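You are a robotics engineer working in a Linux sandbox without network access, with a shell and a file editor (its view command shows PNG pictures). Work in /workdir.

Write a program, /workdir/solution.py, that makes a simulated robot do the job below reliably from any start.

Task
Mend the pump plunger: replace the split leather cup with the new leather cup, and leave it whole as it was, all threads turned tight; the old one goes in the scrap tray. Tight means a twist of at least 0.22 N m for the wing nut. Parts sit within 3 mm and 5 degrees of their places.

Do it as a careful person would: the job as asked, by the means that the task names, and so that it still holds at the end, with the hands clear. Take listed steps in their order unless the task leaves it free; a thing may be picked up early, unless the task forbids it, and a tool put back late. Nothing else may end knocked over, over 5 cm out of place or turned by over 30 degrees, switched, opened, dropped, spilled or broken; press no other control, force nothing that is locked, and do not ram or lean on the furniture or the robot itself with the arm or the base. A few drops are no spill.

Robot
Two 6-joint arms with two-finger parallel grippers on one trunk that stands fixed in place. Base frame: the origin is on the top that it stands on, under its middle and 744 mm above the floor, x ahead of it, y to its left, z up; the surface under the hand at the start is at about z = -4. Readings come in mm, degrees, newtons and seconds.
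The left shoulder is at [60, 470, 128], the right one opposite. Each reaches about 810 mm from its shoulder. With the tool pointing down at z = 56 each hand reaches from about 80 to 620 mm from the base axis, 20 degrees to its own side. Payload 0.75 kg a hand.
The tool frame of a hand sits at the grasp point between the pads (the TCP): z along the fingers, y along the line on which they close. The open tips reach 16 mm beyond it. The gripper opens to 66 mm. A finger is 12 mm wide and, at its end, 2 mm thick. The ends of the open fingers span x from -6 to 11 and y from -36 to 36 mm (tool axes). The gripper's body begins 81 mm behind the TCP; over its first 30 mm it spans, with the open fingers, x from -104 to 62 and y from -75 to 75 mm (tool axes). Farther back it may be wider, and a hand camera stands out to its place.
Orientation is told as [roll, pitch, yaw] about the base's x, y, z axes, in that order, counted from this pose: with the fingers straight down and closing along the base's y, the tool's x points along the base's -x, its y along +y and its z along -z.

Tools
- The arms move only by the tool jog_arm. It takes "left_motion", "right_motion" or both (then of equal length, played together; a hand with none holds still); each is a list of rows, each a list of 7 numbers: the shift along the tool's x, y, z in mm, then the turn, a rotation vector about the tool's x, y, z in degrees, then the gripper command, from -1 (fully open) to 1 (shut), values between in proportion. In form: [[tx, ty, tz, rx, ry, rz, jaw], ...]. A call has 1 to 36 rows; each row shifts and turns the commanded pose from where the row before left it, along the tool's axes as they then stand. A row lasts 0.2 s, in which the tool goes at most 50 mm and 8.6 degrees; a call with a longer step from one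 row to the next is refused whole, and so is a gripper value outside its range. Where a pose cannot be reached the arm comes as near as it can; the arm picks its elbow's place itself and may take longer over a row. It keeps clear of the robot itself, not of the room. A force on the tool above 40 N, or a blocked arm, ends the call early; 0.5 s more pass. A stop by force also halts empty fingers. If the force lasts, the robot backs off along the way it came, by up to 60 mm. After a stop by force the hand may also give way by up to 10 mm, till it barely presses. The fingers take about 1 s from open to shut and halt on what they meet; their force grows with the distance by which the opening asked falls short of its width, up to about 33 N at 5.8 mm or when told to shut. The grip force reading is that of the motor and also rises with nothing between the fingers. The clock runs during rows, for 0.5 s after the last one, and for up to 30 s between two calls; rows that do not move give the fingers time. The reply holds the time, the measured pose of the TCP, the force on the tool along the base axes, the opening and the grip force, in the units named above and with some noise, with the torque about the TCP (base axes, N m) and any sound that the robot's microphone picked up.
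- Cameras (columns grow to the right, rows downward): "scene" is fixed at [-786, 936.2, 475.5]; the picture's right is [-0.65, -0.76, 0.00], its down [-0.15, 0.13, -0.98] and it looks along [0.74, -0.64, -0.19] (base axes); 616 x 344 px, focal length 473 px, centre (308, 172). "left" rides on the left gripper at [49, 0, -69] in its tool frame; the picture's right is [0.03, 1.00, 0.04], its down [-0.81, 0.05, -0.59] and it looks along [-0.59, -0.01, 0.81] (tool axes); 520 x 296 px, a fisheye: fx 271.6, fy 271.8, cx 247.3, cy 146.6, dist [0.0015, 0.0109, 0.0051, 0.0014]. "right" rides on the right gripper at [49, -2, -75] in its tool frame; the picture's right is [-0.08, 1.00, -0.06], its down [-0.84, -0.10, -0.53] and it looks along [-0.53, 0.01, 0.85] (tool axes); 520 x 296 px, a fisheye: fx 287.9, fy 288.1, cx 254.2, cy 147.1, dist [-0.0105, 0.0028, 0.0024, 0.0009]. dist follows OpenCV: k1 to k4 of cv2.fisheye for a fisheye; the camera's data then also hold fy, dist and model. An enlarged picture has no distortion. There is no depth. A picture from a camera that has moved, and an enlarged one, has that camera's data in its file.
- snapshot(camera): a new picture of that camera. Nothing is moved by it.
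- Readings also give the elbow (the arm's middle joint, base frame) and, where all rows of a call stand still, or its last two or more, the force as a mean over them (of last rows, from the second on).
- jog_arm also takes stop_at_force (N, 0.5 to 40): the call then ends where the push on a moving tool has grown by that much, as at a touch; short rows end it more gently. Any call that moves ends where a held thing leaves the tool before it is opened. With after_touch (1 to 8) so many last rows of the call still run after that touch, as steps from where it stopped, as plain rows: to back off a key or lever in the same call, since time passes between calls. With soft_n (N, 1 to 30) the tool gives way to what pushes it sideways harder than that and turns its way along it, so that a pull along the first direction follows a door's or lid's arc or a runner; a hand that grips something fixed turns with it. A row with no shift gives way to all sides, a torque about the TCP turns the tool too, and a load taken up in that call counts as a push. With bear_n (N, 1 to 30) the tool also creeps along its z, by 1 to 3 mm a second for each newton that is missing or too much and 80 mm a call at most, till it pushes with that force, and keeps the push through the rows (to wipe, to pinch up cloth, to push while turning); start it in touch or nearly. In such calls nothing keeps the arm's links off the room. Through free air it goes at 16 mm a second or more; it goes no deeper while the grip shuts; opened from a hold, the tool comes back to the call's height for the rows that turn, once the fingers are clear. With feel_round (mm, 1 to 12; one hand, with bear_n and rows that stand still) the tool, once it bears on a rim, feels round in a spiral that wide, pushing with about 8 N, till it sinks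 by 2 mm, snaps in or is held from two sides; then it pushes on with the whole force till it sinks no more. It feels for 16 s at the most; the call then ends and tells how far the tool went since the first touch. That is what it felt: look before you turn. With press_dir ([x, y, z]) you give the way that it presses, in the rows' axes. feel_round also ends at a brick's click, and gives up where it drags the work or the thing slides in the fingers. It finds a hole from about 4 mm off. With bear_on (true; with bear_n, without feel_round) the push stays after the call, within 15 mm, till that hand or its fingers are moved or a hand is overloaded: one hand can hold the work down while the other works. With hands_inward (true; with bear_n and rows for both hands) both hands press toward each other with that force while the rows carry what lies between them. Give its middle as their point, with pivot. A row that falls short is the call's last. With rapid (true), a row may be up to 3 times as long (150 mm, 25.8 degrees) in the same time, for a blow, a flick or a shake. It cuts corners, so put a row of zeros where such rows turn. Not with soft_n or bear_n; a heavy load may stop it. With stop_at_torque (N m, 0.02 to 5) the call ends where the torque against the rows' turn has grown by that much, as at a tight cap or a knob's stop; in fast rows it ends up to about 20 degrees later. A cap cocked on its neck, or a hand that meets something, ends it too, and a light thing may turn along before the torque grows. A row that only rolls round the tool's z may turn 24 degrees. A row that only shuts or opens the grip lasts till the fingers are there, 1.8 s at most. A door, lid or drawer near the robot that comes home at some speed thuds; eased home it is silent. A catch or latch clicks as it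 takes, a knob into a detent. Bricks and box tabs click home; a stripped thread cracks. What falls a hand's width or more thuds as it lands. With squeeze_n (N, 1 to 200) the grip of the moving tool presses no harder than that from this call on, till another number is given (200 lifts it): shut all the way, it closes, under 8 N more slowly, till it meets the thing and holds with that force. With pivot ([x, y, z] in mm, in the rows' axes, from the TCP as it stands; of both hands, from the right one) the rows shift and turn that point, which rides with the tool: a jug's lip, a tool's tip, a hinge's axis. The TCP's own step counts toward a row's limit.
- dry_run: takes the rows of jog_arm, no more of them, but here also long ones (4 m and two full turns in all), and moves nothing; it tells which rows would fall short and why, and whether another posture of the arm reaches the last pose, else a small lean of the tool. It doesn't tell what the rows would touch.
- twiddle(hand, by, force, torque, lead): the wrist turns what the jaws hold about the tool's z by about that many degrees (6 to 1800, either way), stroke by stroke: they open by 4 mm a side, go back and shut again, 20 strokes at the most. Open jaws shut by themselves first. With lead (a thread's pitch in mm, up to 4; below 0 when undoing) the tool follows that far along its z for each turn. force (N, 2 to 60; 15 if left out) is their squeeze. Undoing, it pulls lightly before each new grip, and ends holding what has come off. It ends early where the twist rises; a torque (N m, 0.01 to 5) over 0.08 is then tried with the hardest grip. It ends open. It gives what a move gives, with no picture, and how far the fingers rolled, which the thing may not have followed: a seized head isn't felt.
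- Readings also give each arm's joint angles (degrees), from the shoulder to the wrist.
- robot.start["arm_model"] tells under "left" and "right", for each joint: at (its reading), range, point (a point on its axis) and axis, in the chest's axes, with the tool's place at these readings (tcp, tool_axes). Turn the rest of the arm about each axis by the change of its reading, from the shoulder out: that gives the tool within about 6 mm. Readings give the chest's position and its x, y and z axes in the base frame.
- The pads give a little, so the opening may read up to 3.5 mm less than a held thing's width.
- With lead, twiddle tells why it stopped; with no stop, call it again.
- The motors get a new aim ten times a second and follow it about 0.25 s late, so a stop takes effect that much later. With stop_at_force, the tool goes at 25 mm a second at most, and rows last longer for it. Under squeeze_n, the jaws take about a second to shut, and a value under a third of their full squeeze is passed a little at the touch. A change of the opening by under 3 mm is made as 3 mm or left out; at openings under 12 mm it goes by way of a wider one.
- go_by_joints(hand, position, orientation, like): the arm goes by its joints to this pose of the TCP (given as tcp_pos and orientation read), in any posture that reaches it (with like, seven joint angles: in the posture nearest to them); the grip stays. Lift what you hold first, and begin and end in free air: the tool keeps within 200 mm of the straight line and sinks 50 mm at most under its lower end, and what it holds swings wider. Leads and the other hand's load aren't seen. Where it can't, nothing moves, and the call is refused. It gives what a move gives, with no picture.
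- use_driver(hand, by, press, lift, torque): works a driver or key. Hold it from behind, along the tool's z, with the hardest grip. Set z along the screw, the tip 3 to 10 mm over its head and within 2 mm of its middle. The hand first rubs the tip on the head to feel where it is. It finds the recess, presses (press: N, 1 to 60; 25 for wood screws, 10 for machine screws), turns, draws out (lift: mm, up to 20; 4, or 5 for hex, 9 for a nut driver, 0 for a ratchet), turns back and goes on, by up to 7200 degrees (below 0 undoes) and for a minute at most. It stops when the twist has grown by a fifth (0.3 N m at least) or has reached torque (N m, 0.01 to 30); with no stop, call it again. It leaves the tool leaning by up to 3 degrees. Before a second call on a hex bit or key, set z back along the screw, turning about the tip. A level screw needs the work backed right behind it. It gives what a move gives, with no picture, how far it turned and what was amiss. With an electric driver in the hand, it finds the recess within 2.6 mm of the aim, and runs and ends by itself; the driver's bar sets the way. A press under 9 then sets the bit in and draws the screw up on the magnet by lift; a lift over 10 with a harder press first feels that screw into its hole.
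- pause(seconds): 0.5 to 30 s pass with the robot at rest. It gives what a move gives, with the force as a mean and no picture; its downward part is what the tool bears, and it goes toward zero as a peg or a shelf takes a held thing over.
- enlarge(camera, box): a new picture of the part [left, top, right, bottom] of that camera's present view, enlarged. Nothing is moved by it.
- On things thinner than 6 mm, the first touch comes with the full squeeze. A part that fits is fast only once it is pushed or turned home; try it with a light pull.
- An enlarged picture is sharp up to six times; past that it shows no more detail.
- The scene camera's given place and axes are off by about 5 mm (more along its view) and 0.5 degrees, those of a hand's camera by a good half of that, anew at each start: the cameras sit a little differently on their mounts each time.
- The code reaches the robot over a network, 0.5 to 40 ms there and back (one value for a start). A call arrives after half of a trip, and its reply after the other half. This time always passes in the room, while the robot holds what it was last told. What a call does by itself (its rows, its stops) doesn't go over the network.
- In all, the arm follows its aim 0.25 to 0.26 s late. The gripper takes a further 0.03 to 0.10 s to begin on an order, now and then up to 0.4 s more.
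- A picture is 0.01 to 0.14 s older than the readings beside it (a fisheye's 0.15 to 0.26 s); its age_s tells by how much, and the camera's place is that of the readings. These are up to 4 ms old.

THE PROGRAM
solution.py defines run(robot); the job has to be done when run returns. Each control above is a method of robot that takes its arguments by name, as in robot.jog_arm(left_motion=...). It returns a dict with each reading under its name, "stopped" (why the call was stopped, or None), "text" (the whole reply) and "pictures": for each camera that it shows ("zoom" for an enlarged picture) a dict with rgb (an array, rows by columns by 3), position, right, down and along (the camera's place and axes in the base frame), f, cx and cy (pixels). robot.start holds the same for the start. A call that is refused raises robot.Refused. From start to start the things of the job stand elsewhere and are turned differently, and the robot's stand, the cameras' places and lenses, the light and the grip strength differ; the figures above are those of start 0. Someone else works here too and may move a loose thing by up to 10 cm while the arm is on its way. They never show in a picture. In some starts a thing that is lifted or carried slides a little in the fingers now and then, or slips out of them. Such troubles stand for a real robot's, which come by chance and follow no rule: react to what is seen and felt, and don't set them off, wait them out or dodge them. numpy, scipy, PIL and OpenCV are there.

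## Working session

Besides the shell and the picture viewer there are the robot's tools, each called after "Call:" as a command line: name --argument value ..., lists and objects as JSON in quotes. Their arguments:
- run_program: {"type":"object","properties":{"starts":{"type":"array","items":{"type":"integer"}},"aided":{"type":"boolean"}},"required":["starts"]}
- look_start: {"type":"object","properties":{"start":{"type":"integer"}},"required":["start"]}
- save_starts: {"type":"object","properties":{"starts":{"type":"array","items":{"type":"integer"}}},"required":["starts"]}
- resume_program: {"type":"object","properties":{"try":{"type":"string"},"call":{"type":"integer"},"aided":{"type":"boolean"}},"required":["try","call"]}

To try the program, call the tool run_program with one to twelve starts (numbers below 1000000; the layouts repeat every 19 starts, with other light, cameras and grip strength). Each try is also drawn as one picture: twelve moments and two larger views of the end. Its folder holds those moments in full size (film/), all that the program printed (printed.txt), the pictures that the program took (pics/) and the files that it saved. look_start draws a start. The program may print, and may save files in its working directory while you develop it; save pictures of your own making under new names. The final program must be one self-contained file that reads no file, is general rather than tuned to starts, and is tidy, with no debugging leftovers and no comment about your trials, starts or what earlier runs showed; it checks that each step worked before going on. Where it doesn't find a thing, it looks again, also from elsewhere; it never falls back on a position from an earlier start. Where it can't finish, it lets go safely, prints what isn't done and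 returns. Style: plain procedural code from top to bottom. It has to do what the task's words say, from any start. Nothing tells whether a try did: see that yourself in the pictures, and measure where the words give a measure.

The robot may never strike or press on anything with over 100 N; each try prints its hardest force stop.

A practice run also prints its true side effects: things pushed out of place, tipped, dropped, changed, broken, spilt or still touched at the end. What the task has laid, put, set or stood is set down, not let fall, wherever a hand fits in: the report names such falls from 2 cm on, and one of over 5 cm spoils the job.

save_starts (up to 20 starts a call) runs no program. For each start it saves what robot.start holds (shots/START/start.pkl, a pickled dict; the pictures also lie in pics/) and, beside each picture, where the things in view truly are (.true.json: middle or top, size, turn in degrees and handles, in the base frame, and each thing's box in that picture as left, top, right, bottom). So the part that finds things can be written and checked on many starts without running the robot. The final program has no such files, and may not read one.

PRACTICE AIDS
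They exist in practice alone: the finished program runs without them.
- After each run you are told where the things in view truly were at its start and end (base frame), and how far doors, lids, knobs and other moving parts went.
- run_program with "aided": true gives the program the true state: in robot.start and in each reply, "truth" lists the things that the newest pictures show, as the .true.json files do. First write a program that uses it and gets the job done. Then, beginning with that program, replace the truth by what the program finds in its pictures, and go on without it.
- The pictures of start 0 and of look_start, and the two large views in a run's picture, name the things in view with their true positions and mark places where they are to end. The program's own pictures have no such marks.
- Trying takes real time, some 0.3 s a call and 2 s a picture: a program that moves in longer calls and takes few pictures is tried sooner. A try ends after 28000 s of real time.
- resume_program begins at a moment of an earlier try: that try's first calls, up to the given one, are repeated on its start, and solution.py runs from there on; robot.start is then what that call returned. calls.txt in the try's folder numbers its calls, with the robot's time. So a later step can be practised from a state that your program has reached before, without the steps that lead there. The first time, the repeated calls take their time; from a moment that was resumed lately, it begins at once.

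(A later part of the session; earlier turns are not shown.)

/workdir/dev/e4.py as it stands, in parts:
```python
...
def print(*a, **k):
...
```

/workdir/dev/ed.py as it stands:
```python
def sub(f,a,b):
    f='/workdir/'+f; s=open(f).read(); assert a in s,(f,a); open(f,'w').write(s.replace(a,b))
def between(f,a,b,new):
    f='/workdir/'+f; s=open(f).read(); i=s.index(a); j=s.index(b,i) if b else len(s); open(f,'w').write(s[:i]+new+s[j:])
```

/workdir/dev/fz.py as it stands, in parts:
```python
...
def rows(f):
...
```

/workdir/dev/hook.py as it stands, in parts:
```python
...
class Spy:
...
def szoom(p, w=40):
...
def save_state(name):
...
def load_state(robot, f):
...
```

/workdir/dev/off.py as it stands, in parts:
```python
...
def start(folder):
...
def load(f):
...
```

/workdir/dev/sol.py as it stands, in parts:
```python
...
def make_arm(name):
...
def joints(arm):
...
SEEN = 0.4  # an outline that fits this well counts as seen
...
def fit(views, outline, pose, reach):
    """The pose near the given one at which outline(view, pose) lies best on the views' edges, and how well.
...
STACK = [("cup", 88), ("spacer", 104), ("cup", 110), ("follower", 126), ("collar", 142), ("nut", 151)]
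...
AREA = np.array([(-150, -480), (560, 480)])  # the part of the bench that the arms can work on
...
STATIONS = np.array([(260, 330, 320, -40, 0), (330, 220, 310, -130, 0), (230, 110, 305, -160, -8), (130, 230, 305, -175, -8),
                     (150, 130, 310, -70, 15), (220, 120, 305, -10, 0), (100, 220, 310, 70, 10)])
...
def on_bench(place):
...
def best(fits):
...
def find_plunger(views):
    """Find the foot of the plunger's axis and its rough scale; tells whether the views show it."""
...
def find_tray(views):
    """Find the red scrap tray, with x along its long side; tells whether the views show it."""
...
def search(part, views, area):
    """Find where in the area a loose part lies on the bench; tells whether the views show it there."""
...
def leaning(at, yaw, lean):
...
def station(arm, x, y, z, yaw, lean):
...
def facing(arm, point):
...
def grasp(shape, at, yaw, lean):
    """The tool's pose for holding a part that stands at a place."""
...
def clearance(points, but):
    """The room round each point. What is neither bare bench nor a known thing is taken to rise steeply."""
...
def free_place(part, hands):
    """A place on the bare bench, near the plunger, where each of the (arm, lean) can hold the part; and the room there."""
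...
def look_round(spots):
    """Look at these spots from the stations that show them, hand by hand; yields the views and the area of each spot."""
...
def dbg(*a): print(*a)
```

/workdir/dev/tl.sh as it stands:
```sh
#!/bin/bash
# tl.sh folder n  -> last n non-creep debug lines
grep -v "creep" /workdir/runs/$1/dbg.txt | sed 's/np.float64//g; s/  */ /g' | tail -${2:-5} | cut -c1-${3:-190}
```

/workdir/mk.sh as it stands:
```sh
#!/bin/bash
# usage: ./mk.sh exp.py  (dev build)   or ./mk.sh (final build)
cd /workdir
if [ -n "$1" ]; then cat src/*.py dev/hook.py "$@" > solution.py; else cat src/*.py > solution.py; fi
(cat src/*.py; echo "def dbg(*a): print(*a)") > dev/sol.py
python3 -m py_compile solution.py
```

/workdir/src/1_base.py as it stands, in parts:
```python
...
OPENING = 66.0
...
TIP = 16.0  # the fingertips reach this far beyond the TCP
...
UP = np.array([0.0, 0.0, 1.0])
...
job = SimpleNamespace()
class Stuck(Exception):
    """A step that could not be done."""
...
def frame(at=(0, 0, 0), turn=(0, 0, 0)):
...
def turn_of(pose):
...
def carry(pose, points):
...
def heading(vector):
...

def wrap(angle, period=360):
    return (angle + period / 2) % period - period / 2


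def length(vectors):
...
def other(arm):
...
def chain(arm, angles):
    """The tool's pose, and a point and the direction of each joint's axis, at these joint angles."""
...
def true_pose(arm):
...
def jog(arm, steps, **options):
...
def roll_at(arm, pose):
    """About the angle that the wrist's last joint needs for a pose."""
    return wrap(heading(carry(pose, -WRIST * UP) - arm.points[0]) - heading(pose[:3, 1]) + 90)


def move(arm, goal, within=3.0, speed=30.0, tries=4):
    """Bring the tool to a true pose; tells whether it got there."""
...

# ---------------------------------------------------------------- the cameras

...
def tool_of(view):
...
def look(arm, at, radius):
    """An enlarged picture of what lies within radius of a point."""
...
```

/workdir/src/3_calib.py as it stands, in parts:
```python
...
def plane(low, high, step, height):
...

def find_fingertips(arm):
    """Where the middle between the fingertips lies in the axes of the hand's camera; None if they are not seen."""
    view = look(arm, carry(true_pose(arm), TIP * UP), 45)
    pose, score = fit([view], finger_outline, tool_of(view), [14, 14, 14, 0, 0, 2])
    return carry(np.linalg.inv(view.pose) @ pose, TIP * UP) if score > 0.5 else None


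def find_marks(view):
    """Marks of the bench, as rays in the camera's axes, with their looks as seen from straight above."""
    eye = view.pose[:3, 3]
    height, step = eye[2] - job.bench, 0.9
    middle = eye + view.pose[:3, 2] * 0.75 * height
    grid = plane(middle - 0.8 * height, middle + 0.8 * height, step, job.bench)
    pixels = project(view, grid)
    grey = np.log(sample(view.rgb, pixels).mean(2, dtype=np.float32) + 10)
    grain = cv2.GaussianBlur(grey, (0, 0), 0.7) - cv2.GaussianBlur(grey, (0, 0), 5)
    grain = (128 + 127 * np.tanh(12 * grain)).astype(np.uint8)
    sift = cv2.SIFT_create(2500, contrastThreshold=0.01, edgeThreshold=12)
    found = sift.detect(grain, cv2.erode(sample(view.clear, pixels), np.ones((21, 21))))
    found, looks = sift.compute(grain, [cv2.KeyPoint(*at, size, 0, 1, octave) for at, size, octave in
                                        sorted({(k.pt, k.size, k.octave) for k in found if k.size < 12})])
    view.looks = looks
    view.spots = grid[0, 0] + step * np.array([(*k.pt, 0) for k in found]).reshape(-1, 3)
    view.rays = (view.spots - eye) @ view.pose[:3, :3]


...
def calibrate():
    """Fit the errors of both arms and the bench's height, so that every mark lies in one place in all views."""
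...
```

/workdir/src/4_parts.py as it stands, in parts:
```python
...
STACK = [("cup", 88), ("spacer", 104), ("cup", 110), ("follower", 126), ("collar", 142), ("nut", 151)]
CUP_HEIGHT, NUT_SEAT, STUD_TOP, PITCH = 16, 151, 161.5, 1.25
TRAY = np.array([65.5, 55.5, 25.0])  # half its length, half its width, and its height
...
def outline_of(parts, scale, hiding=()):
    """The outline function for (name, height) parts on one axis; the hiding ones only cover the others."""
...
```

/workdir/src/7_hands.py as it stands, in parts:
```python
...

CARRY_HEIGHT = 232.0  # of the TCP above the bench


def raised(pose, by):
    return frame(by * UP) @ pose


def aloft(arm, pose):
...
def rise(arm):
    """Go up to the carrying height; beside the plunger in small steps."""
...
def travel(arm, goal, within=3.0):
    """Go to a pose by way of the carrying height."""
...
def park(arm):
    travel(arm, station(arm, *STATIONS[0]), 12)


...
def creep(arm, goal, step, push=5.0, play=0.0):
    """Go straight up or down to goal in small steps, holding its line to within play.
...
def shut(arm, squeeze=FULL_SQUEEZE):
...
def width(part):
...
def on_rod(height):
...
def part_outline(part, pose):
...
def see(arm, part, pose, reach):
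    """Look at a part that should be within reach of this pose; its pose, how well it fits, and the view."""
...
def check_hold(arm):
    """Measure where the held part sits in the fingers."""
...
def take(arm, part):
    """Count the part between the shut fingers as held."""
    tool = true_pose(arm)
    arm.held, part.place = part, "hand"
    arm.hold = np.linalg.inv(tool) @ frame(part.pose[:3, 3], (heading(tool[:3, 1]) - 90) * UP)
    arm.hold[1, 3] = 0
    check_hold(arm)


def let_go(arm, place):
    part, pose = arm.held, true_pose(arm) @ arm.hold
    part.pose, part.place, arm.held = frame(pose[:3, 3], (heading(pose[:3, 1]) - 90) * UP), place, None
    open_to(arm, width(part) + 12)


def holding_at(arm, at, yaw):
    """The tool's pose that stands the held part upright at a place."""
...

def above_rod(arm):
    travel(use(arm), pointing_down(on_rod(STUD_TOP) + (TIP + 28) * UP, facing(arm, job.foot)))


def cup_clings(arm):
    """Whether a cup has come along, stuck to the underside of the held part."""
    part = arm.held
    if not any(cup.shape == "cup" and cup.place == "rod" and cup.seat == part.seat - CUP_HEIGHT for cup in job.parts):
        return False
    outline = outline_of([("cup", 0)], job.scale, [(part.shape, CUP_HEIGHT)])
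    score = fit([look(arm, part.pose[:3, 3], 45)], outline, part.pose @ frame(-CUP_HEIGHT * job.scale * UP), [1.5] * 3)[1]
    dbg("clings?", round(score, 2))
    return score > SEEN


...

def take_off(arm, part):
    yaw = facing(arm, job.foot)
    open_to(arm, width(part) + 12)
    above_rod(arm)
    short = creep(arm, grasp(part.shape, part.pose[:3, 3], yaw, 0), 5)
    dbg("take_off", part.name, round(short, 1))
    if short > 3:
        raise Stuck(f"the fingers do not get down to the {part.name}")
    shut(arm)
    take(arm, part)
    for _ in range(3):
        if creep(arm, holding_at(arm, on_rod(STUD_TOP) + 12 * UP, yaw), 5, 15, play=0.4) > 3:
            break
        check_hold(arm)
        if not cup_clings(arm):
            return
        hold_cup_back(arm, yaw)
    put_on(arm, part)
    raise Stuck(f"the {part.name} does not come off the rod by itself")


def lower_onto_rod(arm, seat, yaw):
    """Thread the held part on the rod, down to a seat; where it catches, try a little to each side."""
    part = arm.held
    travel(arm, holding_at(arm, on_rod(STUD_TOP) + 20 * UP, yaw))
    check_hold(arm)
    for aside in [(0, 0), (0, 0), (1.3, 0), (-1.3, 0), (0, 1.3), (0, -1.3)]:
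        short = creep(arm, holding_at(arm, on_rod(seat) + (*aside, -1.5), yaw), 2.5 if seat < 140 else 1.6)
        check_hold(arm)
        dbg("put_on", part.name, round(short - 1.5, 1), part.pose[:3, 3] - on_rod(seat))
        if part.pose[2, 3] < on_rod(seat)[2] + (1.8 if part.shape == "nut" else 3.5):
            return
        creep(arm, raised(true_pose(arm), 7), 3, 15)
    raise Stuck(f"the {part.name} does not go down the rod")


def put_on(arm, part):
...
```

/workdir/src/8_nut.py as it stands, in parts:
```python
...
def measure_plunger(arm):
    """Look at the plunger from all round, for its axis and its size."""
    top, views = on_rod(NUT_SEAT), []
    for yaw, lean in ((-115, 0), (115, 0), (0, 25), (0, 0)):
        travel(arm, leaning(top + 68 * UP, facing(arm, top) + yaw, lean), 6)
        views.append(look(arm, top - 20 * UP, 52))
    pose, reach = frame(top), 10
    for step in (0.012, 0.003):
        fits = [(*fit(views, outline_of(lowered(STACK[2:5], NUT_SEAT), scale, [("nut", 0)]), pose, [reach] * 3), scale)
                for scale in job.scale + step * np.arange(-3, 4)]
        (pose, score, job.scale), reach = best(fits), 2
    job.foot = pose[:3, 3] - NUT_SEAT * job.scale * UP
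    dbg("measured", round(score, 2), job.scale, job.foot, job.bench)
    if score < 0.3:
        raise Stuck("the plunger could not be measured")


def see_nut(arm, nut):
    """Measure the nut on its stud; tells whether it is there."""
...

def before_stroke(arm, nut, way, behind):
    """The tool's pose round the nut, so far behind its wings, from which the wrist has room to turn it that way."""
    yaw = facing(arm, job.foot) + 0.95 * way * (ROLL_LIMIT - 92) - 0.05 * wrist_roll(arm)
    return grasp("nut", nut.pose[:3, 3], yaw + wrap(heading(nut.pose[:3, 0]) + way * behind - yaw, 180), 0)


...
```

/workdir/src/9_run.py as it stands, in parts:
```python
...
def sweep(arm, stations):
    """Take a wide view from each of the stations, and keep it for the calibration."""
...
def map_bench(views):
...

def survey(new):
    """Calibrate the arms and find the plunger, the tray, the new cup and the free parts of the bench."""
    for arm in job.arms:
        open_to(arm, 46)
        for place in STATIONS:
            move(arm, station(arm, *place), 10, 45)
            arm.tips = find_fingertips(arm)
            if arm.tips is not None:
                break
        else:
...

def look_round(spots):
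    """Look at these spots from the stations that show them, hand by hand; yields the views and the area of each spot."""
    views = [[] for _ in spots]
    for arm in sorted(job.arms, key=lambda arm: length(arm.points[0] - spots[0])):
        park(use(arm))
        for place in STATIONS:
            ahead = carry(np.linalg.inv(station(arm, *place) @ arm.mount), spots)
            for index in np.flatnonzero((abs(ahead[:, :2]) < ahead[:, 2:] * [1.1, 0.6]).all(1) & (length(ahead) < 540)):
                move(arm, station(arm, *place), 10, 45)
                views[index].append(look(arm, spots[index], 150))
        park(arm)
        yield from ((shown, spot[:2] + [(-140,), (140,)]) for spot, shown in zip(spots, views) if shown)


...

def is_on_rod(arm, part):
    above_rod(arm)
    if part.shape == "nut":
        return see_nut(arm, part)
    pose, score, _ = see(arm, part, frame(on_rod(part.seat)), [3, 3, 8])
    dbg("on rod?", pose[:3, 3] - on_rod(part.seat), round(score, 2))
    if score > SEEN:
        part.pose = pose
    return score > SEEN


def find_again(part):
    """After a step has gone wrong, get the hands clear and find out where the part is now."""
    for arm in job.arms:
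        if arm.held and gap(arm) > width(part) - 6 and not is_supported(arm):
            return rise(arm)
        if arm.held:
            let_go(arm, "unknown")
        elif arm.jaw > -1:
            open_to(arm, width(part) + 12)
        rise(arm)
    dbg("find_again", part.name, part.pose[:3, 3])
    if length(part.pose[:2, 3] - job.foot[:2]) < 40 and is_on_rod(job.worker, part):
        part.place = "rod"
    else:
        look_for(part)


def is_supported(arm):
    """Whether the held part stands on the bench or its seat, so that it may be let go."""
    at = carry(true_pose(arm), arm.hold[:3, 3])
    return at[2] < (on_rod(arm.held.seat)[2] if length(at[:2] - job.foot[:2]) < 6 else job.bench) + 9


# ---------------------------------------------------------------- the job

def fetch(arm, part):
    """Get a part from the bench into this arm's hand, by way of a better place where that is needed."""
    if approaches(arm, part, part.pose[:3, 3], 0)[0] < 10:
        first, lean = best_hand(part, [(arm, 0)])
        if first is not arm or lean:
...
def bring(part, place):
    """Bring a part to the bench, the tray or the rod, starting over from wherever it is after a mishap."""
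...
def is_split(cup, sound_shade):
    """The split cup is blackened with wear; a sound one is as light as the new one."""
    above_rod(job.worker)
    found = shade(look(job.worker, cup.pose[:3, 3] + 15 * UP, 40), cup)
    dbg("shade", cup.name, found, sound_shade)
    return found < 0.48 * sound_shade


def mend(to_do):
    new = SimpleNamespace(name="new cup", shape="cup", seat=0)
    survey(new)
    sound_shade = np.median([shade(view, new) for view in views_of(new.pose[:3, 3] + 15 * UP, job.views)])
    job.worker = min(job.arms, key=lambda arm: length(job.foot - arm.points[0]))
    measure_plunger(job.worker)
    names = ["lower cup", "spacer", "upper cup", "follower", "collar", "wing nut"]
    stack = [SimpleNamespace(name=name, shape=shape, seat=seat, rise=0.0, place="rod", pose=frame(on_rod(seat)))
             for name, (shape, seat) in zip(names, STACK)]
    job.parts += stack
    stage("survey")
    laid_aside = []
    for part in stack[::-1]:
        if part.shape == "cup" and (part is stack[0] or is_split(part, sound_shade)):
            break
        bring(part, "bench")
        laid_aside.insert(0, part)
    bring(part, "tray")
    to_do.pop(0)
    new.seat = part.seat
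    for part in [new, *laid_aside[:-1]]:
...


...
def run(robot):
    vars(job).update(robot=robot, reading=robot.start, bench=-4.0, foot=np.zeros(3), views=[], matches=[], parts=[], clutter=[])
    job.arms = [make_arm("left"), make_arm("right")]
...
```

View /workdir/pics/m7.png

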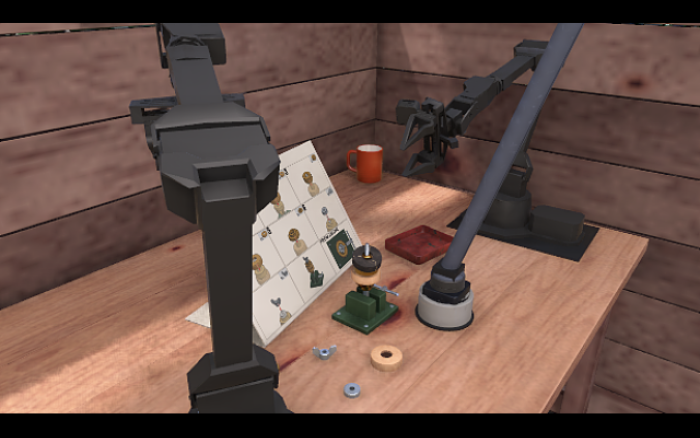

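```bash
cd /workdir/dev && cat > /tmp/e.py <<'E'
import sys; sys.path.insert(0,'/workdir/dev')
from ed import *
sub('src/1_base.py','''# ---------------------------------------------------------------- the cameras''','''def swing(arm, goal):
    """Go to a pose by the joints, which takes the wrist safely from pointing down to pointing level, or back."""
    turn = Rotation.from_matrix((goal @ frame(turn=(0, 180, 0)))[:3, :3]).as_euler("xyz", degrees=True)
    job.reading = job.robot.go_by_joints(hand=arm.name, position=goal[:3, 3].tolist(), orientation=turn.tolist(),
                                         like=[*job.reading[arm.name + "_joint angles"][:4], 0, 0, 0])
    if job.reading["stopped"]:
        raise Stuck(job.reading["stopped"])


# ---------------------------------------------------------------- the cameras''')
between('src/7_hands.py','def cup_clings','def take_off','''def is_on_rod(arm, part):
    """Look for a part on its seat, or caught on the rod's shoulder above that."""
    above_rod(arm)
    seat = frame(on_rod(part.seat))
    perch = frame(on_rod(max(part.seat + 8, SHOULDER - 12.7 * (part.shape == "cup"))))
    pose, score, view = see(arm, part, seat, [7, 7, 9])
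    pose, score = best([(pose, score), fit([view], part_outline(part, perch), perch, [9, 9, 9, 12, 12])])
    dbg("on rod?", part.name, pose[:3, 3] - on_rod(part.seat), turn_of(pose), round(score, 2))
    if score > SEEN:
        part.pose = pose if length(pose[:3, 3] - seat[:3, 3]) > 4 else seat
    return score > SEEN


def clings(arm, cup):
    """Whether this cup has come along, stuck to the underside of the held part."""
    part = arm.held
    outline = outline_of([("cup", 0)], job.scale, [(part.shape, part.seat - cup.seat)])
    below = part.pose @ frame((cup.seat - part.seat) * job.scale * UP)
    score = fit([look(arm, part.pose[:3, 3], 45)], outline, below, [1.5] * 3)[1]
    dbg("clings?", round(score, 2))
    return score > SEEN


def hold_back(arm, cup, yaw):
    """Keep a clinging cup on the rod with the other hand, while this one lifts its part away."""
    helper, height = other(arm), 119
    creep(arm, holding_at(arm, on_rod(height + arm.held.seat - cup.seat), yaw), 2.5)
    beside = leaning(on_rod(height + 6), facing(helper, job.foot), 80) @ frame((-3, 0, -10))
    near, far = beside @ frame(-45 * UP), raised(beside @ frame(-100 * UP), 130)
    open_to(helper, OPENING)
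    swing(helper, far)
    try:
        move(helper, raised(far, -90), 10)
        move(helper, near, 3, 15)
        rest = [(part.shape, part.seat) for part in job.parts if part.place == "rod" and part is not cup]
        outline = outline_of([("cup", height)], job.scale, [("rod", 0), *rest])
        pose, score = fit([look(helper, on_rod(height), 55)], outline, frame(job.foot), [14, 14, 10])
        dbg("helper sees", pose[:3, 3] - job.foot, round(score, 2))
        if score > SEEN:
            move(helper, frame(pose[:3, 3] - job.foot) @ beside, 2, 10, tries=3)
            open_to(helper, width(cup) - 5)
            creep(arm, raised(true_pose(arm), 12), 3, 10, play=0.4)
    finally:
        open_to(helper, OPENING)
        for pose in (near, raised(far, -90), far):
            move(helper, pose, 8, 20)
        swing(helper, station(helper, *STATIONS[0]))


''')
between('src/7_hands.py','def take_off','def lower_onto_rod','''def take_off(arm, part):
    yaw = facing(arm, job.foot)
    below = max((rest for rest in job.parts if rest.place == "rod" and rest is not part), key=lambda rest: rest.seat, default=None)
    open_to(arm, OPENING)
    if not is_on_rod(arm, part):
        raise Stuck(f"the {part.name} is not to be seen on the rod")
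    open_to(arm, width(part) + 12)
    if creep(arm, grasp(part.shape, part.pose[:3, 3], yaw, 0), 5) > 3:
        raise Stuck(f"the fingers do not get down to the {part.name}")
    dbg("take_off", part.name)
    shut(arm)
    take(arm, part)
    for _ in range(3):
        if creep(arm, holding_at(arm, on_rod(STUD_TOP) + 12 * UP, yaw), 5, 15, play=0.4) > 3:
            break
        check_hold(arm)
        if not (below and below.shape == "cup" and clings(arm, below)):
            return
        hold_back(arm, below, yaw)
    put_on(arm, part)
    raise Stuck(f"the {part.name} does not come off the rod by itself")


''')
sub('src/4_parts.py','CUP_HEIGHT, NUT_SEAT, STUD_TOP, PITCH = 16, 151, 161.5, 1.25','SHOULDER, NUT_SEAT, STUD_TOP, PITCH = 137.8, 151, 161.5, 1.25')
between('src/9_run.py','def is_on_rod','def find_again','')
sub('src/9_run.py','''    if length(part.pose[:2, 3] - job.foot[:2]) < 40 and is_on_rod(job.worker, part):''','''    if length(part.pose[:2, 3] - job.foot[:2]) < 40 and (is_on_stud if part.shape == "nut" else is_on_rod)(job.worker, part):''')
sub('src/8_nut.py','''def before_stroke''','''def is_on_stud(arm, nut):
    above_rod(arm)
    return see_nut(arm, nut)


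def before_stroke''')
sub('src/8_nut.py','''    above_rod(arm)
    see_nut(arm, nut)
''','''    if not is_on_stud(arm, nut):
        raise Stuck("the wing nut is not to be seen on its stud")
''')
sub('src/9_run.py','''    above_rod(job.worker)
    found''','''    if not is_on_rod(job.worker, cup):
        raise Stuck(f"the {cup.name} is not to be seen on the rod")
    found''')
# survey with retries
between('src/3_calib.py','def find_fingertips','def find_marks','')
between('src/9_run.py','def survey','def look_round','''def find_fingertips(arm, stations):
    """Find where the middle between the fingertips lies in the axes of the hand's camera."""
    fits = []
    open_to(arm, 46)
    for place in stations:
        move(arm, station(arm, *place), 10, 45)
        view = look(arm, carry(true_pose(arm), TIP * UP), 45)
        pose, score = fit([view], finger_outline, tool_of(view), [14, 14, 14, 0, 0, 2])
        fits.append((carry(np.linalg.inv(view.pose) @ pose, TIP * UP), score))
        if score > 0.85:
            break
    open_to(arm, OPENING)
    park(arm)
    arm.tips, score = best(fits)
    if score < 0.6:
        raise Stuck(f"the {arm.name} camera does not show its fingers")


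def survey(new, stations):
    """Calibrate the arms and find the plunger, the tray, the new cup and the free parts of the bench."""
    job.views, job.matches, job.parts = [], [], []
    for arm in job.arms:
        arm.errors = np.zeros(19)
        find_fingertips(arm, stations)
    views = [view for arm in job.arms for view in sweep(arm, stations)]
    calibrate()
    if not (find_plunger(views) and find_tray(views) and search(new, views, AREA)):
        raise Stuck("the plunger, the scrap tray and the new cup are not all to be seen")
    job.parts.append(new)
    map_bench(views)
    for arm in job.arms:
        places = plane((120, 150), (330, 340), 10, job.bench + 110).reshape(-1, 3)
        x, y, z = places[clearance(places * [1, arm.side, 1], None).argmax()]
        travel(arm, station(arm, x, y, z + 40, 50, 0), 10)
        sweep(arm, [(x, y, z + 40, 50, 0), (x, y, z, -40, 12), (x, y, z - 25, -110, 0), (x, y, z - 5, -170, 0), (x, y, z - 30, -60, -10)])
    calibrate()
    job.foot[2] = job.tray[2, 3] = new.pose[2, 3] = job.bench
    job.worker = min(job.arms, key=lambda arm: length(job.foot - arm.points[0]))
    measure_plunger(job.worker)


def get_bearings(new):
    """Survey the bench; where that fails, again from other places."""
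    for aside in ((0, 0, 0, 0, 0), (25, 15, 0, 28, 0), (15, 35, 10, -28, 0), (-15, 10, -15, 12, 5)):
        try:
            return survey(new, STATIONS + aside)
        except Stuck as trouble:
            print("Looking again:", trouble)
            for arm in job.arms:
                park(arm)
    raise Stuck("the work is not to be found")


''')
sub('src/9_run.py','''    survey(new)
''','''    get_bearings(new)
''')
sub('src/9_run.py','''    job.worker = min(job.arms, key=lambda arm: length(job.foot - arm.points[0]))
    measure_plunger(job.worker)
    names''','''    names''')
sub('src/9_run.py',', views=[], matches=[], parts=[], clutter=[])',', clutter=[])')
sub('src/8_nut.py','if score < 0.3:','if score < 0.35 or abs(job.foot[2] - job.bench) > 7:')
E
python3 /tmp/e.py && cd .. && ls runs/030_start51/state*; cat > dev/e6.py <<'E'
def stage(name): pass
def run(robot):
    load_state(robot, "/workdir/runs/030_start51/state_mishap369.pkl")
    job.reading = robot.start
    arm, helper = job.arms; part = arm.held; arm.held = None; part.pose = frame(on_rod(part.seat)); arm.jaw = -0.29; part.place = "rod"
    global open_to
    _o = open_to
    def open_to(a, w):
        _o(a, w)
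        if a is helper and w < 60: szoom(on_rod(120), 100)
    bring(part, "bench")
    is_on_rod(arm, job.parts[3])
E
./mk.sh dev/e6.py; grep -n "laid" runs/030_start51/dbg.txt | cut -c1-40
```

```text
runs/030_start51/state_mishap369.pkl
runs/030_start51/state_survey.pkl
78:[238 347] laid 1.0 [102.21 232.8   -1
114:[284 391] laid -0.3 [ 16.94 274.31  
192:[387 496] laid -0.1 [157.74 318.27  
```

Call:
resume_program --try "030_start51" --call 284 --aided true

```text
start 51: the program crashed; ended at 435 s after 55 calls; force stops 0; side effects: pl follower is still touched; picture: runs/031_start51/film.png
truly, at the start (base frame, mm): leather cup middle [120.0, 89.0, 85.0], turned -93.0 degrees; leather cup middle [18.0, 181.0, 4.0], turned -17.0 degrees; brass follower middle [120.0, 89.0, 121.0], turned -93.0 degrees; steel collar middle [120.0, 89.0, 132.0], turned -93.0 degrees; wing nut middle [120.0, 89.0, 147.0], turned -93.0 degrees; split leather cup middle [120.0, 89.0, 106.0], turned -93.0 degrees; scrap top [164.0, -215.0, 0.0], turned -104.0 degrees; shed mug middle [540.0, -540.0, 48.0], turned 11.0 degrees; plunger leaflet middle [320.0, 88.0, 121.0], turned -82.0 degrees; scrap tray middle [164.0, -215.0, 8.0], turned -104.0 degrees
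truly, at the end (base frame, mm): leather cup middle [120.0, 89.0, 86.0], turned -93.0 degrees; brass spacer middle [120.0, 89.0, 101.0], turned -93.0 degrees; leather cup middle [18.0, 181.0, 4.0], turned -17.0 degrees; brass follower middle [120.0, 89.0, 129.0], turned -93.0 degrees; steel collar middle [22.0, 275.0, 0.0], turned -86.0 degrees; wing nut middle [108.0, 232.0, 7.0], turned 45.0 degrees; split leather cup middle [120.0, 89.0, 114.0], turned -93.0 degrees; scrap top [164.0, -215.0, 0.0], turned -104.0 degrees; plunger leaflet middle [320.0, 88.0, 121.0], turned -82.0 degrees; scrap tray middle [164.0, -215.0, 8.0], turned -104.0 degrees; shed mug middle [540.0, -540.0, 48.0], turned 11.0 degrees
Traceback (most recent call last):
  File "solution.py", line 1444, in run
    bring(part, "bench")
    ~~~~~^^^^^^^^^^^^^^^
  File "solution.py", line 1288, in bring
    (unscrew if part.shape == "nut" else take_off)(worker, part)
    ~~~~~~~~~~~~~~~~~~~~~~~~~~~~~~~~~~~~~~~~~~~~~~^^^^^^^^^^^^^^
  File "solution.py", line 932, in take_off
    hold_back(arm, below, yaw)
    ~~~~~~~~~^^^^^^^^^^^^^^^^^
  File "solution.py", line 895, in hold_back
    swing(helper, far)
    ~~~~~^^^^^^^^^^^^^
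  File "solution.py", line 193, in swing
    job.reading = job.robot.go_by_joints(hand=arm.name, position=goal[:3, 3].tolist(), orientation=turn.tolist(),
                  ~~~~~~~~~~~~~~~~~~~~~~^^^^^^^^^^^^^^^^^^^^^^^^^^^^^^^^^^^^^^^^^^^^^^^^^^^^^^^^^^^^^^^^^^^^^^^^^
  File "solution.py", line 1384, in f
    r = getattr(s.r, name)(**kw); Spy.n += 1
Refused: it found no way there; nothing moved
```

```bash
cd /workdir && dev/tl.sh 031_start51 16 110 | grep -v "hold\|free\|set_down"; cat > /tmp/t.py <<'E'
import sys; sys.path.insert(0,'/workdir/dev')
from off import *
from fz import rows
print(' '.join('%d:%s g%.0f/%.0f'%(r['n'],np.int32(r['F']).tolist(),r['gap'],r['g']) for r in rows('runs/031_start51') if r['h']=='r' and r['p'][2]<140).replace(', ',','))
for f in sorted(glob.glob('runs/031_start51/pics/*.png')):
    im=cv2.imread(f)
    if im.shape[1]>600: cv2.imwrite('pics/m7.png',im)
E
python3 /tmp/t.py
```

```text
[377 403] on rod? follower [-0.07 -0.28 0.28] [0. 0. 0.] 0.76
[389 412] take_off follower
[404 421] clings? 0.71
```

View /workdir/pics/m7.png

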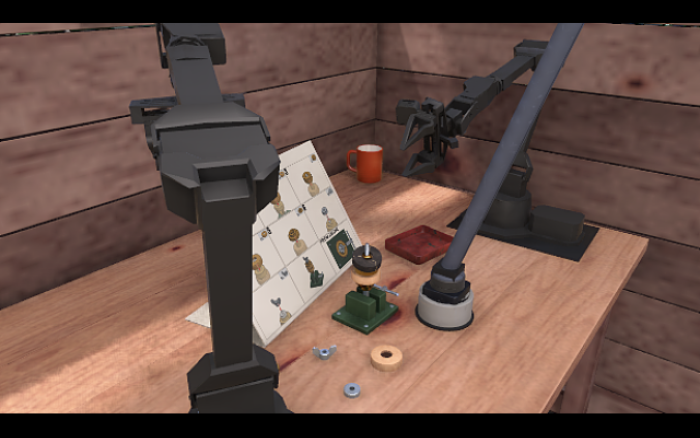

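```bash
cd /workdir && cat > dev/e7.py <<'E'
def run(robot):
    load_state(robot, "/workdir/runs/030_start51/state_mishap369.pkl")
    job.reading = robot.start
    arm, helper = job.arms; arm.held = None
    beside = leaning(on_rod(125), facing(helper, job.foot), 80) @ frame((-3, 0, -10))
    for back, up in ((100, 130), (140, 130), (180, 130), (140, 200)):
        try:
            swing(helper, raised(beside @ frame(-back * UP), up)); print(back, up, joints(helper), job.reading["time"])
            swing(helper, station(helper, *STATIONS[0])); print(joints(helper))
        except robot.Refused as e: print(back, up, e)
E
./mk.sh dev/e7.py
```

```text
(no output)
```

Call:
resume_program --try "030_start51" --call 284 --aided true

```text
start 51: the program ran to its end; ended at 415 s after 8 calls; force stops 0; side effects: none; picture: runs/032_start51/film.png
truly, at the start (base frame, mm): leather cup middle [120.0, 89.0, 85.0], turned -93.0 degrees; leather cup middle [18.0, 181.0, 4.0], turned -17.0 degrees; brass follower middle [120.0, 89.0, 121.0], turned -93.0 degrees; steel collar middle [120.0, 89.0, 132.0], turned -93.0 degrees; wing nut middle [120.0, 89.0, 147.0], turned -93.0 degrees; split leather cup middle [120.0, 89.0, 106.0], turned -93.0 degrees; scrap top [164.0, -215.0, 0.0], turned -104.0 degrees; shed mug middle [540.0, -540.0, 48.0], turned 11.0 degrees; plunger leaflet middle [320.0, 88.0, 121.0], turned -82.0 degrees; scrap tray middle [164.0, -215.0, 8.0], turned -104.0 degrees
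truly, at the end (base frame, mm): leather cup middle [120.0, 89.0, 86.0], turned -93.0 degrees; brass spacer middle [120.0, 89.0, 101.0], turned -93.0 degrees; leather cup middle [18.0, 181.0, 4.0], turned -17.0 degrees; brass follower middle [120.0, 89.0, 121.0], turned -93.0 degrees; steel collar middle [22.0, 275.0, 0.0], turned -86.0 degrees; wing nut middle [108.0, 232.0, 7.0], turned 45.0 degrees; split leather cup middle [120.0, 89.0, 106.0], turned -93.0 degrees; scrap top [164.0, -215.0, 0.0], turned -104.0 degrees; plunger leaflet middle [320.0, 88.0, 121.0], turned -82.0 degrees; scrap tray middle [164.0, -215.0, 8.0], turned -104.0 degrees; shed mug middle [540.0, -540.0, 48.0], turned 11.0 degrees
100 130 [ 84.4 -13.2 129.6   1.5 -16.   -1.6] 394.1
[ 35.2 -17.9  92.8   0.  107.   -5.1]
140 130 [ 84.1 -20.1 135.7  -0.5 -13.7   0.2] 400.3
[ 35.2 -19.3  92.9   0.  106.8  -4.9]
180 130 [ 84.1 -29.7 140.9  -0.2  -9.4   0.4] 406.4
[ 35.2 -19.2  92.7   0.  107.1  -5.1]
140 200 [ 84.  -24.5 125.1  12.1   1.4 -12.1] 412.1
[ 35.  -19.2  92.8   0.2 107.1  -5.3]
```

```bash
cd /workdir/dev && cat > /tmp/e.py <<'E'
import sys; sys.path.insert(0,'/workdir/dev')
from ed import *
sub('src/7_hands.py','''    near, far = beside @ frame(-45 * UP), raised(beside @ frame(-100 * UP), 130)
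    open_to(helper, OPENING)
    swing(helper, far)
    try:
        move(helper, raised(far, -90), 10)
''','''    near, far = beside @ frame(-45 * UP), raised(beside @ frame(-100 * UP), 70)
    open_to(helper, OPENING)
    swing(helper, station(helper, *LEVEL))
    try:
        move(helper, far, 10)
''')
sub('src/7_hands.py','(near, raised(far, -90), far):','(near, far, station(helper, *LEVEL)):')
sub('src/7_hands.py','''  # of the TCP above the bench
''','''  # of the TCP above the bench
LEVEL = (390, 280, 370, -30, 110)  # a station with the wrist bent upward, from which the hand can come in from the side
''')
E
python3 /tmp/e.py && cd .. && ./mk.sh dev/e6.py
```

```text
(no output)
```

Call:
resume_program --try "030_start51" --call 284 --aided true

```text
start 51: the program crashed; ended at 437 s after 57 calls; force stops 0; side effects: pl follower is still touched; picture: runs/033_start51/film.png
truly, at the start (base frame, mm): leather cup middle [120.0, 89.0, 85.0], turned -93.0 degrees; leather cup middle [18.0, 181.0, 4.0], turned -17.0 degrees; brass follower middle [120.0, 89.0, 121.0], turned -93.0 degrees; steel collar middle [120.0, 89.0, 132.0], turned -93.0 degrees; wing nut middle [120.0, 89.0, 147.0], turned -93.0 degrees; split leather cup middle [120.0, 89.0, 106.0], turned -93.0 degrees; scrap top [164.0, -215.0, 0.0], turned -104.0 degrees; shed mug middle [540.0, -540.0, 48.0], turned 11.0 degrees; plunger leaflet middle [320.0, 88.0, 121.0], turned -82.0 degrees; scrap tray middle [164.0, -215.0, 8.0], turned -104.0 degrees
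truly, at the end (base frame, mm): leather cup middle [120.0, 89.0, 86.0], turned -93.0 degrees; brass spacer middle [120.0, 89.0, 101.0], turned -93.0 degrees; leather cup middle [18.0, 181.0, 4.0], turned -17.0 degrees; brass follower middle [120.0, 89.0, 128.0], turned -93.0 degrees; steel collar middle [22.0, 275.0, 0.0], turned -86.0 degrees; wing nut middle [108.0, 232.0, 7.0], turned 45.0 degrees; split leather cup middle [120.0, 89.0, 114.0], turned -93.0 degrees; scrap top [164.0, -215.0, 0.0], turned -104.0 degrees; plunger leaflet middle [320.0, 88.0, 121.0], turned -82.0 degrees; scrap tray middle [164.0, -215.0, 8.0], turned -104.0 degrees; shed mug middle [540.0, -540.0, 48.0], turned 11.0 degrees
Traceback (most recent call last):
  File "solution.py", line 1445, in run
    bring(part, "bench")
    ~~~~~^^^^^^^^^^^^^^^
  File "solution.py", line 1289, in bring
    (unscrew if part.shape == "nut" else take_off)(worker, part)
    ~~~~~~~~~~~~~~~~~~~~~~~~~~~~~~~~~~~~~~~~~~~~~~^^^^^^^^^^^^^^
  File "solution.py", line 933, in take_off
    hold_back(arm, below, yaw)
    ~~~~~~~~~^^^^^^^^^^^^^^^^^
  File "solution.py", line 896, in hold_back
    swing(helper, station(helper, *LEVEL))
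    ~~~~~^^^^^^^^^^^^^^^^^^^^^^^^^^^^^^^^^
  File "solution.py", line 193, in swing
    job.reading = job.robot.go_by_joints(hand=arm.name, position=goal[:3, 3].tolist(), orientation=turn.tolist(),
                  ~~~~~~~~~~~~~~~~~~~~~~^^^^^^^^^^^^^^^^^^^^^^^^^^^^^^^^^^^^^^^^^^^^^^^^^^^^^^^^^^^^^^^^^^^^^^^^^
  File "solution.py", line 1385, in f
    r = getattr(s.r, name)(**kw); Spy.n += 1
Refused: it found no way there; nothing moved
```

```bash
cd /workdir && dev/tl.sh 033_start51 16 110 | grep -v "hold\|free\|set_down"; sed -i 's/031_/033_/g' /tmp/t.py; python3 /tmp/t.py
```

```text
[377 402] on rod? follower [ 0.06 -0.23 0.11] [0. 0. 0.] 0.77
[390 413] take_off follower
[405 422] clings? 0.7
```

```bash
cd /workdir/dev && cat > /tmp/e.py <<'E'
import sys; sys.path.insert(0,'/workdir/dev')
from ed import *
between('src/1_base.py','def swing','# ---------------------------------------------------------------- the cameras','''def swing(arm, angles):
    """Turn all joints evenly to these angles, which takes the wrist safely through its straight position."""
    poses = [chain(arm, between)[0] for between in np.linspace(joints(arm), angles, 25)]
    steps = [np.linalg.inv(pose) @ following for pose, following in zip(poses, poses[1:])]
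    jog(arm, [np.r_[step[:3, 3], turn_of(step)] for step in steps])


''')
between('src/7_hands.py','LEVEL = ','\n\n\ndef raised','''HAND_DOWN = (35, -18, 92, 0, 107, 0)  # joint angles of an arm that waits at its own side
HAND_LEVEL = (35, -20, 130, 0, -35, 0)''')
sub('src/7_hands.py','swing(helper, station(helper, *LEVEL))','swing(helper, HAND_LEVEL)')
sub('src/7_hands.py','''        for pose in (near, far, station(helper, *LEVEL)):
            move(helper, pose, 8, 20)
        swing(helper, station(helper, *STATIONS[0]))
''','''        move(helper, near, 8, 15)
        move(helper, far, 10)
        swing(helper, HAND_LEVEL)
        swing(helper, HAND_DOWN)
''')
E
python3 /tmp/e.py && cd .. && cat >> dev/e6.py <<'E'
    for k in range(6):
        for a in job.arms:
            swing(a, HAND_DOWN); swing(a, HAND_LEVEL); q = joints(a)[3]; swing(a, HAND_DOWN); print(q, joints(a)[3], end="; ")
_r6 = run
def run(robot):
    try: _r6(robot)
    except Exception: print(traceback.format_exc()[-300:])
E
./mk.sh dev/e6.py
```

```text
(no output)
```

Call:
resume_program --try "030_start51" --call 284 --aided true

```text
start 51: the program ran to its end; ended at 808 s after 257 calls; force stops 2, the hardest at 62 N; side effects: none; picture: runs/034_start51/film.png
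truly, at the start (base frame, mm): leather cup middle [120.0, 89.0, 85.0], turned -93.0 degrees; leather cup middle [18.0, 181.0, 4.0], turned -17.0 degrees; brass follower middle [120.0, 89.0, 121.0], turned -93.0 degrees; steel collar middle [120.0, 89.0, 132.0], turned -93.0 degrees; wing nut middle [120.0, 89.0, 147.0], turned -93.0 degrees; split leather cup middle [120.0, 89.0, 106.0], turned -93.0 degrees; scrap top [164.0, -215.0, 0.0], turned -104.0 degrees; shed mug middle [540.0, -540.0, 48.0], turned 11.0 degrees; plunger leaflet middle [320.0, 88.0, 121.0], turned -82.0 degrees; scrap tray middle [164.0, -215.0, 8.0], turned -104.0 degrees
truly, at the end (base frame, mm): leather cup middle [120.0, 89.0, 86.0], turned -93.0 degrees; brass spacer middle [120.0, 89.0, 101.0], turned -94.0 degrees; leather cup middle [18.0, 181.0, 4.0], turned -17.0 degrees; brass follower middle [164.0, 316.0, 4.0], turned -73.0 degrees; steel collar middle [22.0, 275.0, 0.0], turned -86.0 degrees; wing nut middle [108.0, 232.0, 7.0], turned 45.0 degrees; split leather cup middle [120.0, 89.0, 106.0], turned -94.0 degrees; scrap top [164.0, -215.0, 0.0], turned -104.0 degrees; plunger leaflet middle [320.0, 88.0, 121.0], turned -82.0 degrees; scrap tray middle [164.0, -215.0, 8.0], turned -104.0 degrees; shed mug middle [540.0, -540.0, 48.0], turned 11.0 degrees
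Starting over: stopped in row 6 (right hand): the force on the tool passed its limit at 48 N (the readings are from after the stop) (hand on the other arm); the commanded pose is now the measured one
Starting over: stopped in row 6 (right hand): the force on the tool passed its limit at 62 N (the readings are from after the stop) (hand on the other arm); the commanded pose is now the measured one
1.0 0.1; -0.1 0.2; 1.1 0.0; -0.1 0.4; 1.1 -0.1; 1.0 0.1; 0.5 0.1; -0.3 0.1; 0.7 0.0; 0.5 -0.2; 1.7 0.1; 0.4 0.2;
```

```bash
cd /workdir && dev/tl.sh 034_start51 16 110 | grep -v "hold\|free\|set_down"; sed -i 's/033_/034_/g' /tmp/t.py; python3 /tmp/t.py
```

```text
[485 504] clings? 0.72
[513 535] helper sees [ 0.73 1.32 -2.14] 0.59
[514 535] ODD ['stopped in row 6 (right hand): the force on the tool passed its limit at 62 N (the readings ar
[520 552] MISHAP follower bench stopped in row 6 (right hand): the force on the tool passed its limit at 62 N 
[530 560] find_again follower [115.13 92.99 119.72]
[535 566] on rod? follower [-0.32 -0.35 -0.22] [0. 0. 0.] 0.77
[537 567] on rod? follower [-0.39 -0.33 -0.07] [0. 0. 0.] 0.78
[550 577] take_off follower
[567 588] clings? 0.24
[585 607] laid 0.1 [158.72 316.79 -3.4 ] [ 0.08 0.45 -0.04] 0.7
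[590 615] on rod? upper cup [ 0.59 -0.1 0.44] [0. 0. 0.] 0.66
430:[-1,-9,4] g66/0 431:[1,7,-1] g66/0 432:[0,11,-3] g66/0 434:[0,0,0] g66/0 435:[0,0,0] g66/0 436:[1,11,-6] g66/0 510:[0,-10,3] g66/0 511:[0,9,-3] g66/0 512:[0,6,-6] g66/0 514:[0,7,-2] g66/0 515:[2,8,-1] g66/0 516:[2,10,-7] g66/0 517:[1,4,-5] g66/0
```

```bash
cd /workdir/dev && cat > /tmp/e.py <<'E'
import sys; sys.path.insert(0,'/workdir/dev')
from ed import *
sub('src/1_base.py','''def wrap(''','''def yaw_of(pose):
    return heading(pose[:3, 1]) - 90


def wrap(''')
sub('src/1_base.py','- heading(pose[:3, 1]) + 90)','- yaw_of(pose))')
sub('src/7_hands.py','(heading(tool[:3, 1]) - 90) * UP','yaw_of(tool) * UP')
sub('src/7_hands.py','(heading(pose[:3, 1]) - 90) * UP','yaw_of(pose) * UP')
sub('src/7_hands.py','def hold_back(arm, cup, yaw):','def hold_back(arm, cup):')
sub('src/7_hands.py','hold_back(arm, below, yaw)','hold_back(arm, below)')
sub('src/7_hands.py','''    creep(arm, holding_at(arm, on_rod(height + arm.held.seat - cup.seat), yaw), 2.5)
''','''    yaw = facing(arm, job.foot) + 135 * arm.side  # turns this hand's camera bracket away from the other hand
    move(arm, holding_at(arm, on_rod(STUD_TOP) + 20 * UP, yaw_of(true_pose(arm))))
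    move(arm, holding_at(arm, on_rod(STUD_TOP) + 20 * UP, yaw))
    creep(arm, holding_at(arm, on_rod(height + arm.held.seat - cup.seat), yaw), 2.5)
''')
sub('src/7_hands.py','@ beside, 2, 10, tries=3)','@ beside, 2, 4, tries=3)')
sub('src/7_hands.py','''    yaw = facing(arm, job.foot)
    below =''','''    below =''')
sub('src/7_hands.py','grasp(part.shape, part.pose[:3, 3], yaw, 0), 5) > 3','grasp(part.shape, part.pose[:3, 3], facing(arm, job.foot), 0), 5) > 3')
sub('src/7_hands.py','on_rod(STUD_TOP) + 12 * UP, yaw), 5, 15','on_rod(STUD_TOP) + 12 * UP, yaw_of(true_pose(arm))), 5, 15')
between('dev/e6.py','    for k in range(6)','_r6 =','')
E
python3 /tmp/e.py && cd .. && ./mk.sh dev/e6.py
```

```text
(no output)
```

Call:
resume_program --try "030_start51" --call 284 --aided true

```text
start 51: the program ran to its end; ended at 520 s after 119 calls; force stops 0; side effects: none; picture: runs/035_start51/film.png
truly, at the start (base frame, mm): leather cup middle [120.0, 89.0, 85.0], turned -93.0 degrees; leather cup middle [18.0, 181.0, 4.0], turned -17.0 degrees; brass follower middle [120.0, 89.0, 121.0], turned -93.0 degrees; steel collar middle [120.0, 89.0, 132.0], turned -93.0 degrees; wing nut middle [120.0, 89.0, 147.0], turned -93.0 degrees; split leather cup middle [120.0, 89.0, 106.0], turned -93.0 degrees; scrap top [164.0, -215.0, 0.0], turned -104.0 degrees; shed mug middle [540.0, -540.0, 48.0], turned 11.0 degrees; plunger leaflet middle [320.0, 88.0, 121.0], turned -82.0 degrees; scrap tray middle [164.0, -215.0, 8.0], turned -104.0 degrees
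truly, at the end (base frame, mm): leather cup middle [120.0, 89.0, 86.0], turned -93.0 degrees; brass spacer middle [120.0, 89.0, 101.0], turned -93.0 degrees; leather cup middle [18.0, 181.0, 4.0], turned -17.0 degrees; brass follower middle [166.0, 319.0, 4.0], turned -71.0 degrees; steel collar middle [22.0, 275.0, 0.0], turned -86.0 degrees; wing nut middle [108.0, 232.0, 7.0], turned 45.0 degrees; split leather cup middle [120.0, 89.0, 106.0], turned 42.0 degrees; scrap top [164.0, -215.0, 0.0], turned -104.0 degrees; plunger leaflet middle [320.0, 88.0, 121.0], turned -82.0 degrees; scrap tray middle [164.0, -215.0, 8.0], turned -104.0 degrees; shed mug middle [540.0, -540.0, 48.0], turned 11.0 degrees
```

```bash
cd /workdir && dev/tl.sh 035_start51 16 110 | grep -v "hold\|free\|set_down"; sed -i 's/034_/035_/g' /tmp/t.py; python3 /tmp/t.py
```

```text
[377 402] on rod? follower [-0.09 -0.31 0.12] [0. 0. 0.] 0.76
[390 413] take_off follower
[407 423] clings? 0.72
[437 457] helper sees [ 1.18 -0.38 0.07] 0.63
[463 490] clings? 0.26
[482 511] laid -0.4 [160.6 320.2 -3.46] [3.03 1.96 0.46] 0.71
[488 520] on rod? upper cup [ 0.21 -0.36 -1.14] [0. 0. 0.] 0.76
435:[-1,-9,4] g66/0 436:[0,4,3] g66/0 438:[0,-12,2] g66/0 439:[-1,-5,4] g52/28 450:[-1,-10,1] g66/0 451:[2,10,-6] g66/0
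```

View /workdir/pics/m7.png

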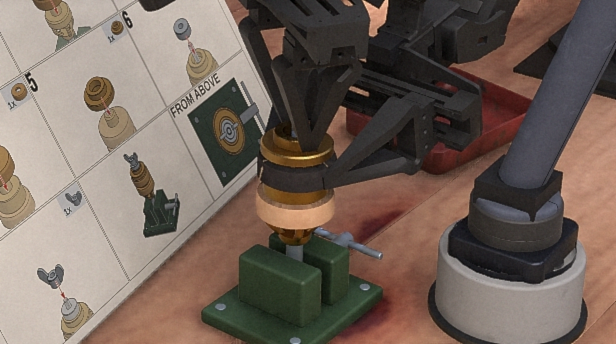

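```bash
cd /workdir && python3 - <<'E'
import sys; sys.path.insert(0,'/workdir/dev')
from ed import *
sub('src/7_hands.py','travel(arm, station(arm, *STATIONS[0]), 12)','travel(arm, station(arm, 275, 400, 320, -20, 0), 12)')
sub('src/7_hands.py','HAND_DOWN = (35,','HAND_DOWN = (20,')
E
tar czf bak/src_035.tgz src dev/*.py; cat > dev/e8.py <<'E'
def stage(name): pass
def run(robot):
    job.first = robot.start; pickle.dump(dict(robot.start), open("start.pkl", "wb"))
    vars(job).update(robot=Spy(robot), reading=robot.start, bench=-4.0, foot=np.zeros(3), clutter=[])
    job.arms = [make_arm("left"), make_arm("right")]
    rng = np.random.default_rng(int(robot.start["pictures"]["left"]["rgb"].sum()))
    try:
        new = SimpleNamespace(name="new cup", shape="cup", seat=0)
        get_bearings(new); arm = job.worker
        names = ["lower cup", "spacer", "upper cup", "follower", "collar", "wing nut"]
        stack = [SimpleNamespace(name=name, shape=shape, seat=seat, rise=0.0, place="rod", pose=frame(on_rod(seat))) for name, (shape, seat) in zip(names, STACK)]
        job.parts += stack
        for part in stack[::-1]:
            (unscrew if part.shape == "nut" else take_off)(arm, part)
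            at = free_place(part, [(arm, 0)])[0]; t = rng.uniform(-.15, 1); d = (at - job.foot) * [1, 1, 0]
            if t > 0:
                rise(arm); move(arm, frame(t * d) @ true_pose(arm), 8)
            arm.held = None; part.place = "bench"; part.pose = frame(at); arm.jaw = max(-1, 1 - (width(part) + 5) / 33)
            step = np.r_[(t > 0) * 12 * d / length(d) @ true_pose(arm)[:3, :3], 0, 0, 0]
            job.reading = job.robot.jog_arm(**{arm.name + "_motion": [[*step, 1.0]] * 2 + [[*step, arm.jaw]] + [[0] * 6 + [arm.jaw]] * 8})
            dbg("DROP", part.name, round(t * length(d)))
            open_to(arm, OPENING)
        park(arm); n = Spy.n
        job.robot.snapshot(camera="scene"); T = {(t["name"], *t["centre"]): t for t in Spy.truth}
        for a in job.arms: sweep(a, STATIONS)
        import glob
        for f in glob.glob("v*.pkl"):
            if int(f[1:5]) > n: T.update({(t["name"], *t["centre"]): t for t in pickle.load(open(f, "rb"))["truth"]})
        job.T = [t for t in T.values() if max(t["size"]) < 70]; job.rounds = []
        for t in job.T:
            if t["tilt"] > 5 or t["centre"][2] > 25:
                n = Spy.n
                next(look_round([on_bench(np.array(t["centre"])) + np.r_[rng.uniform(-60, 60, 2), 0]]), None)
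                job.rounds.append((t, n, Spy.n))
    except Exception: print(traceback.format_exc()[-200:])
    save_state("dropped")
E
./mk.sh dev/e8.py
```

```text
(no output)
```

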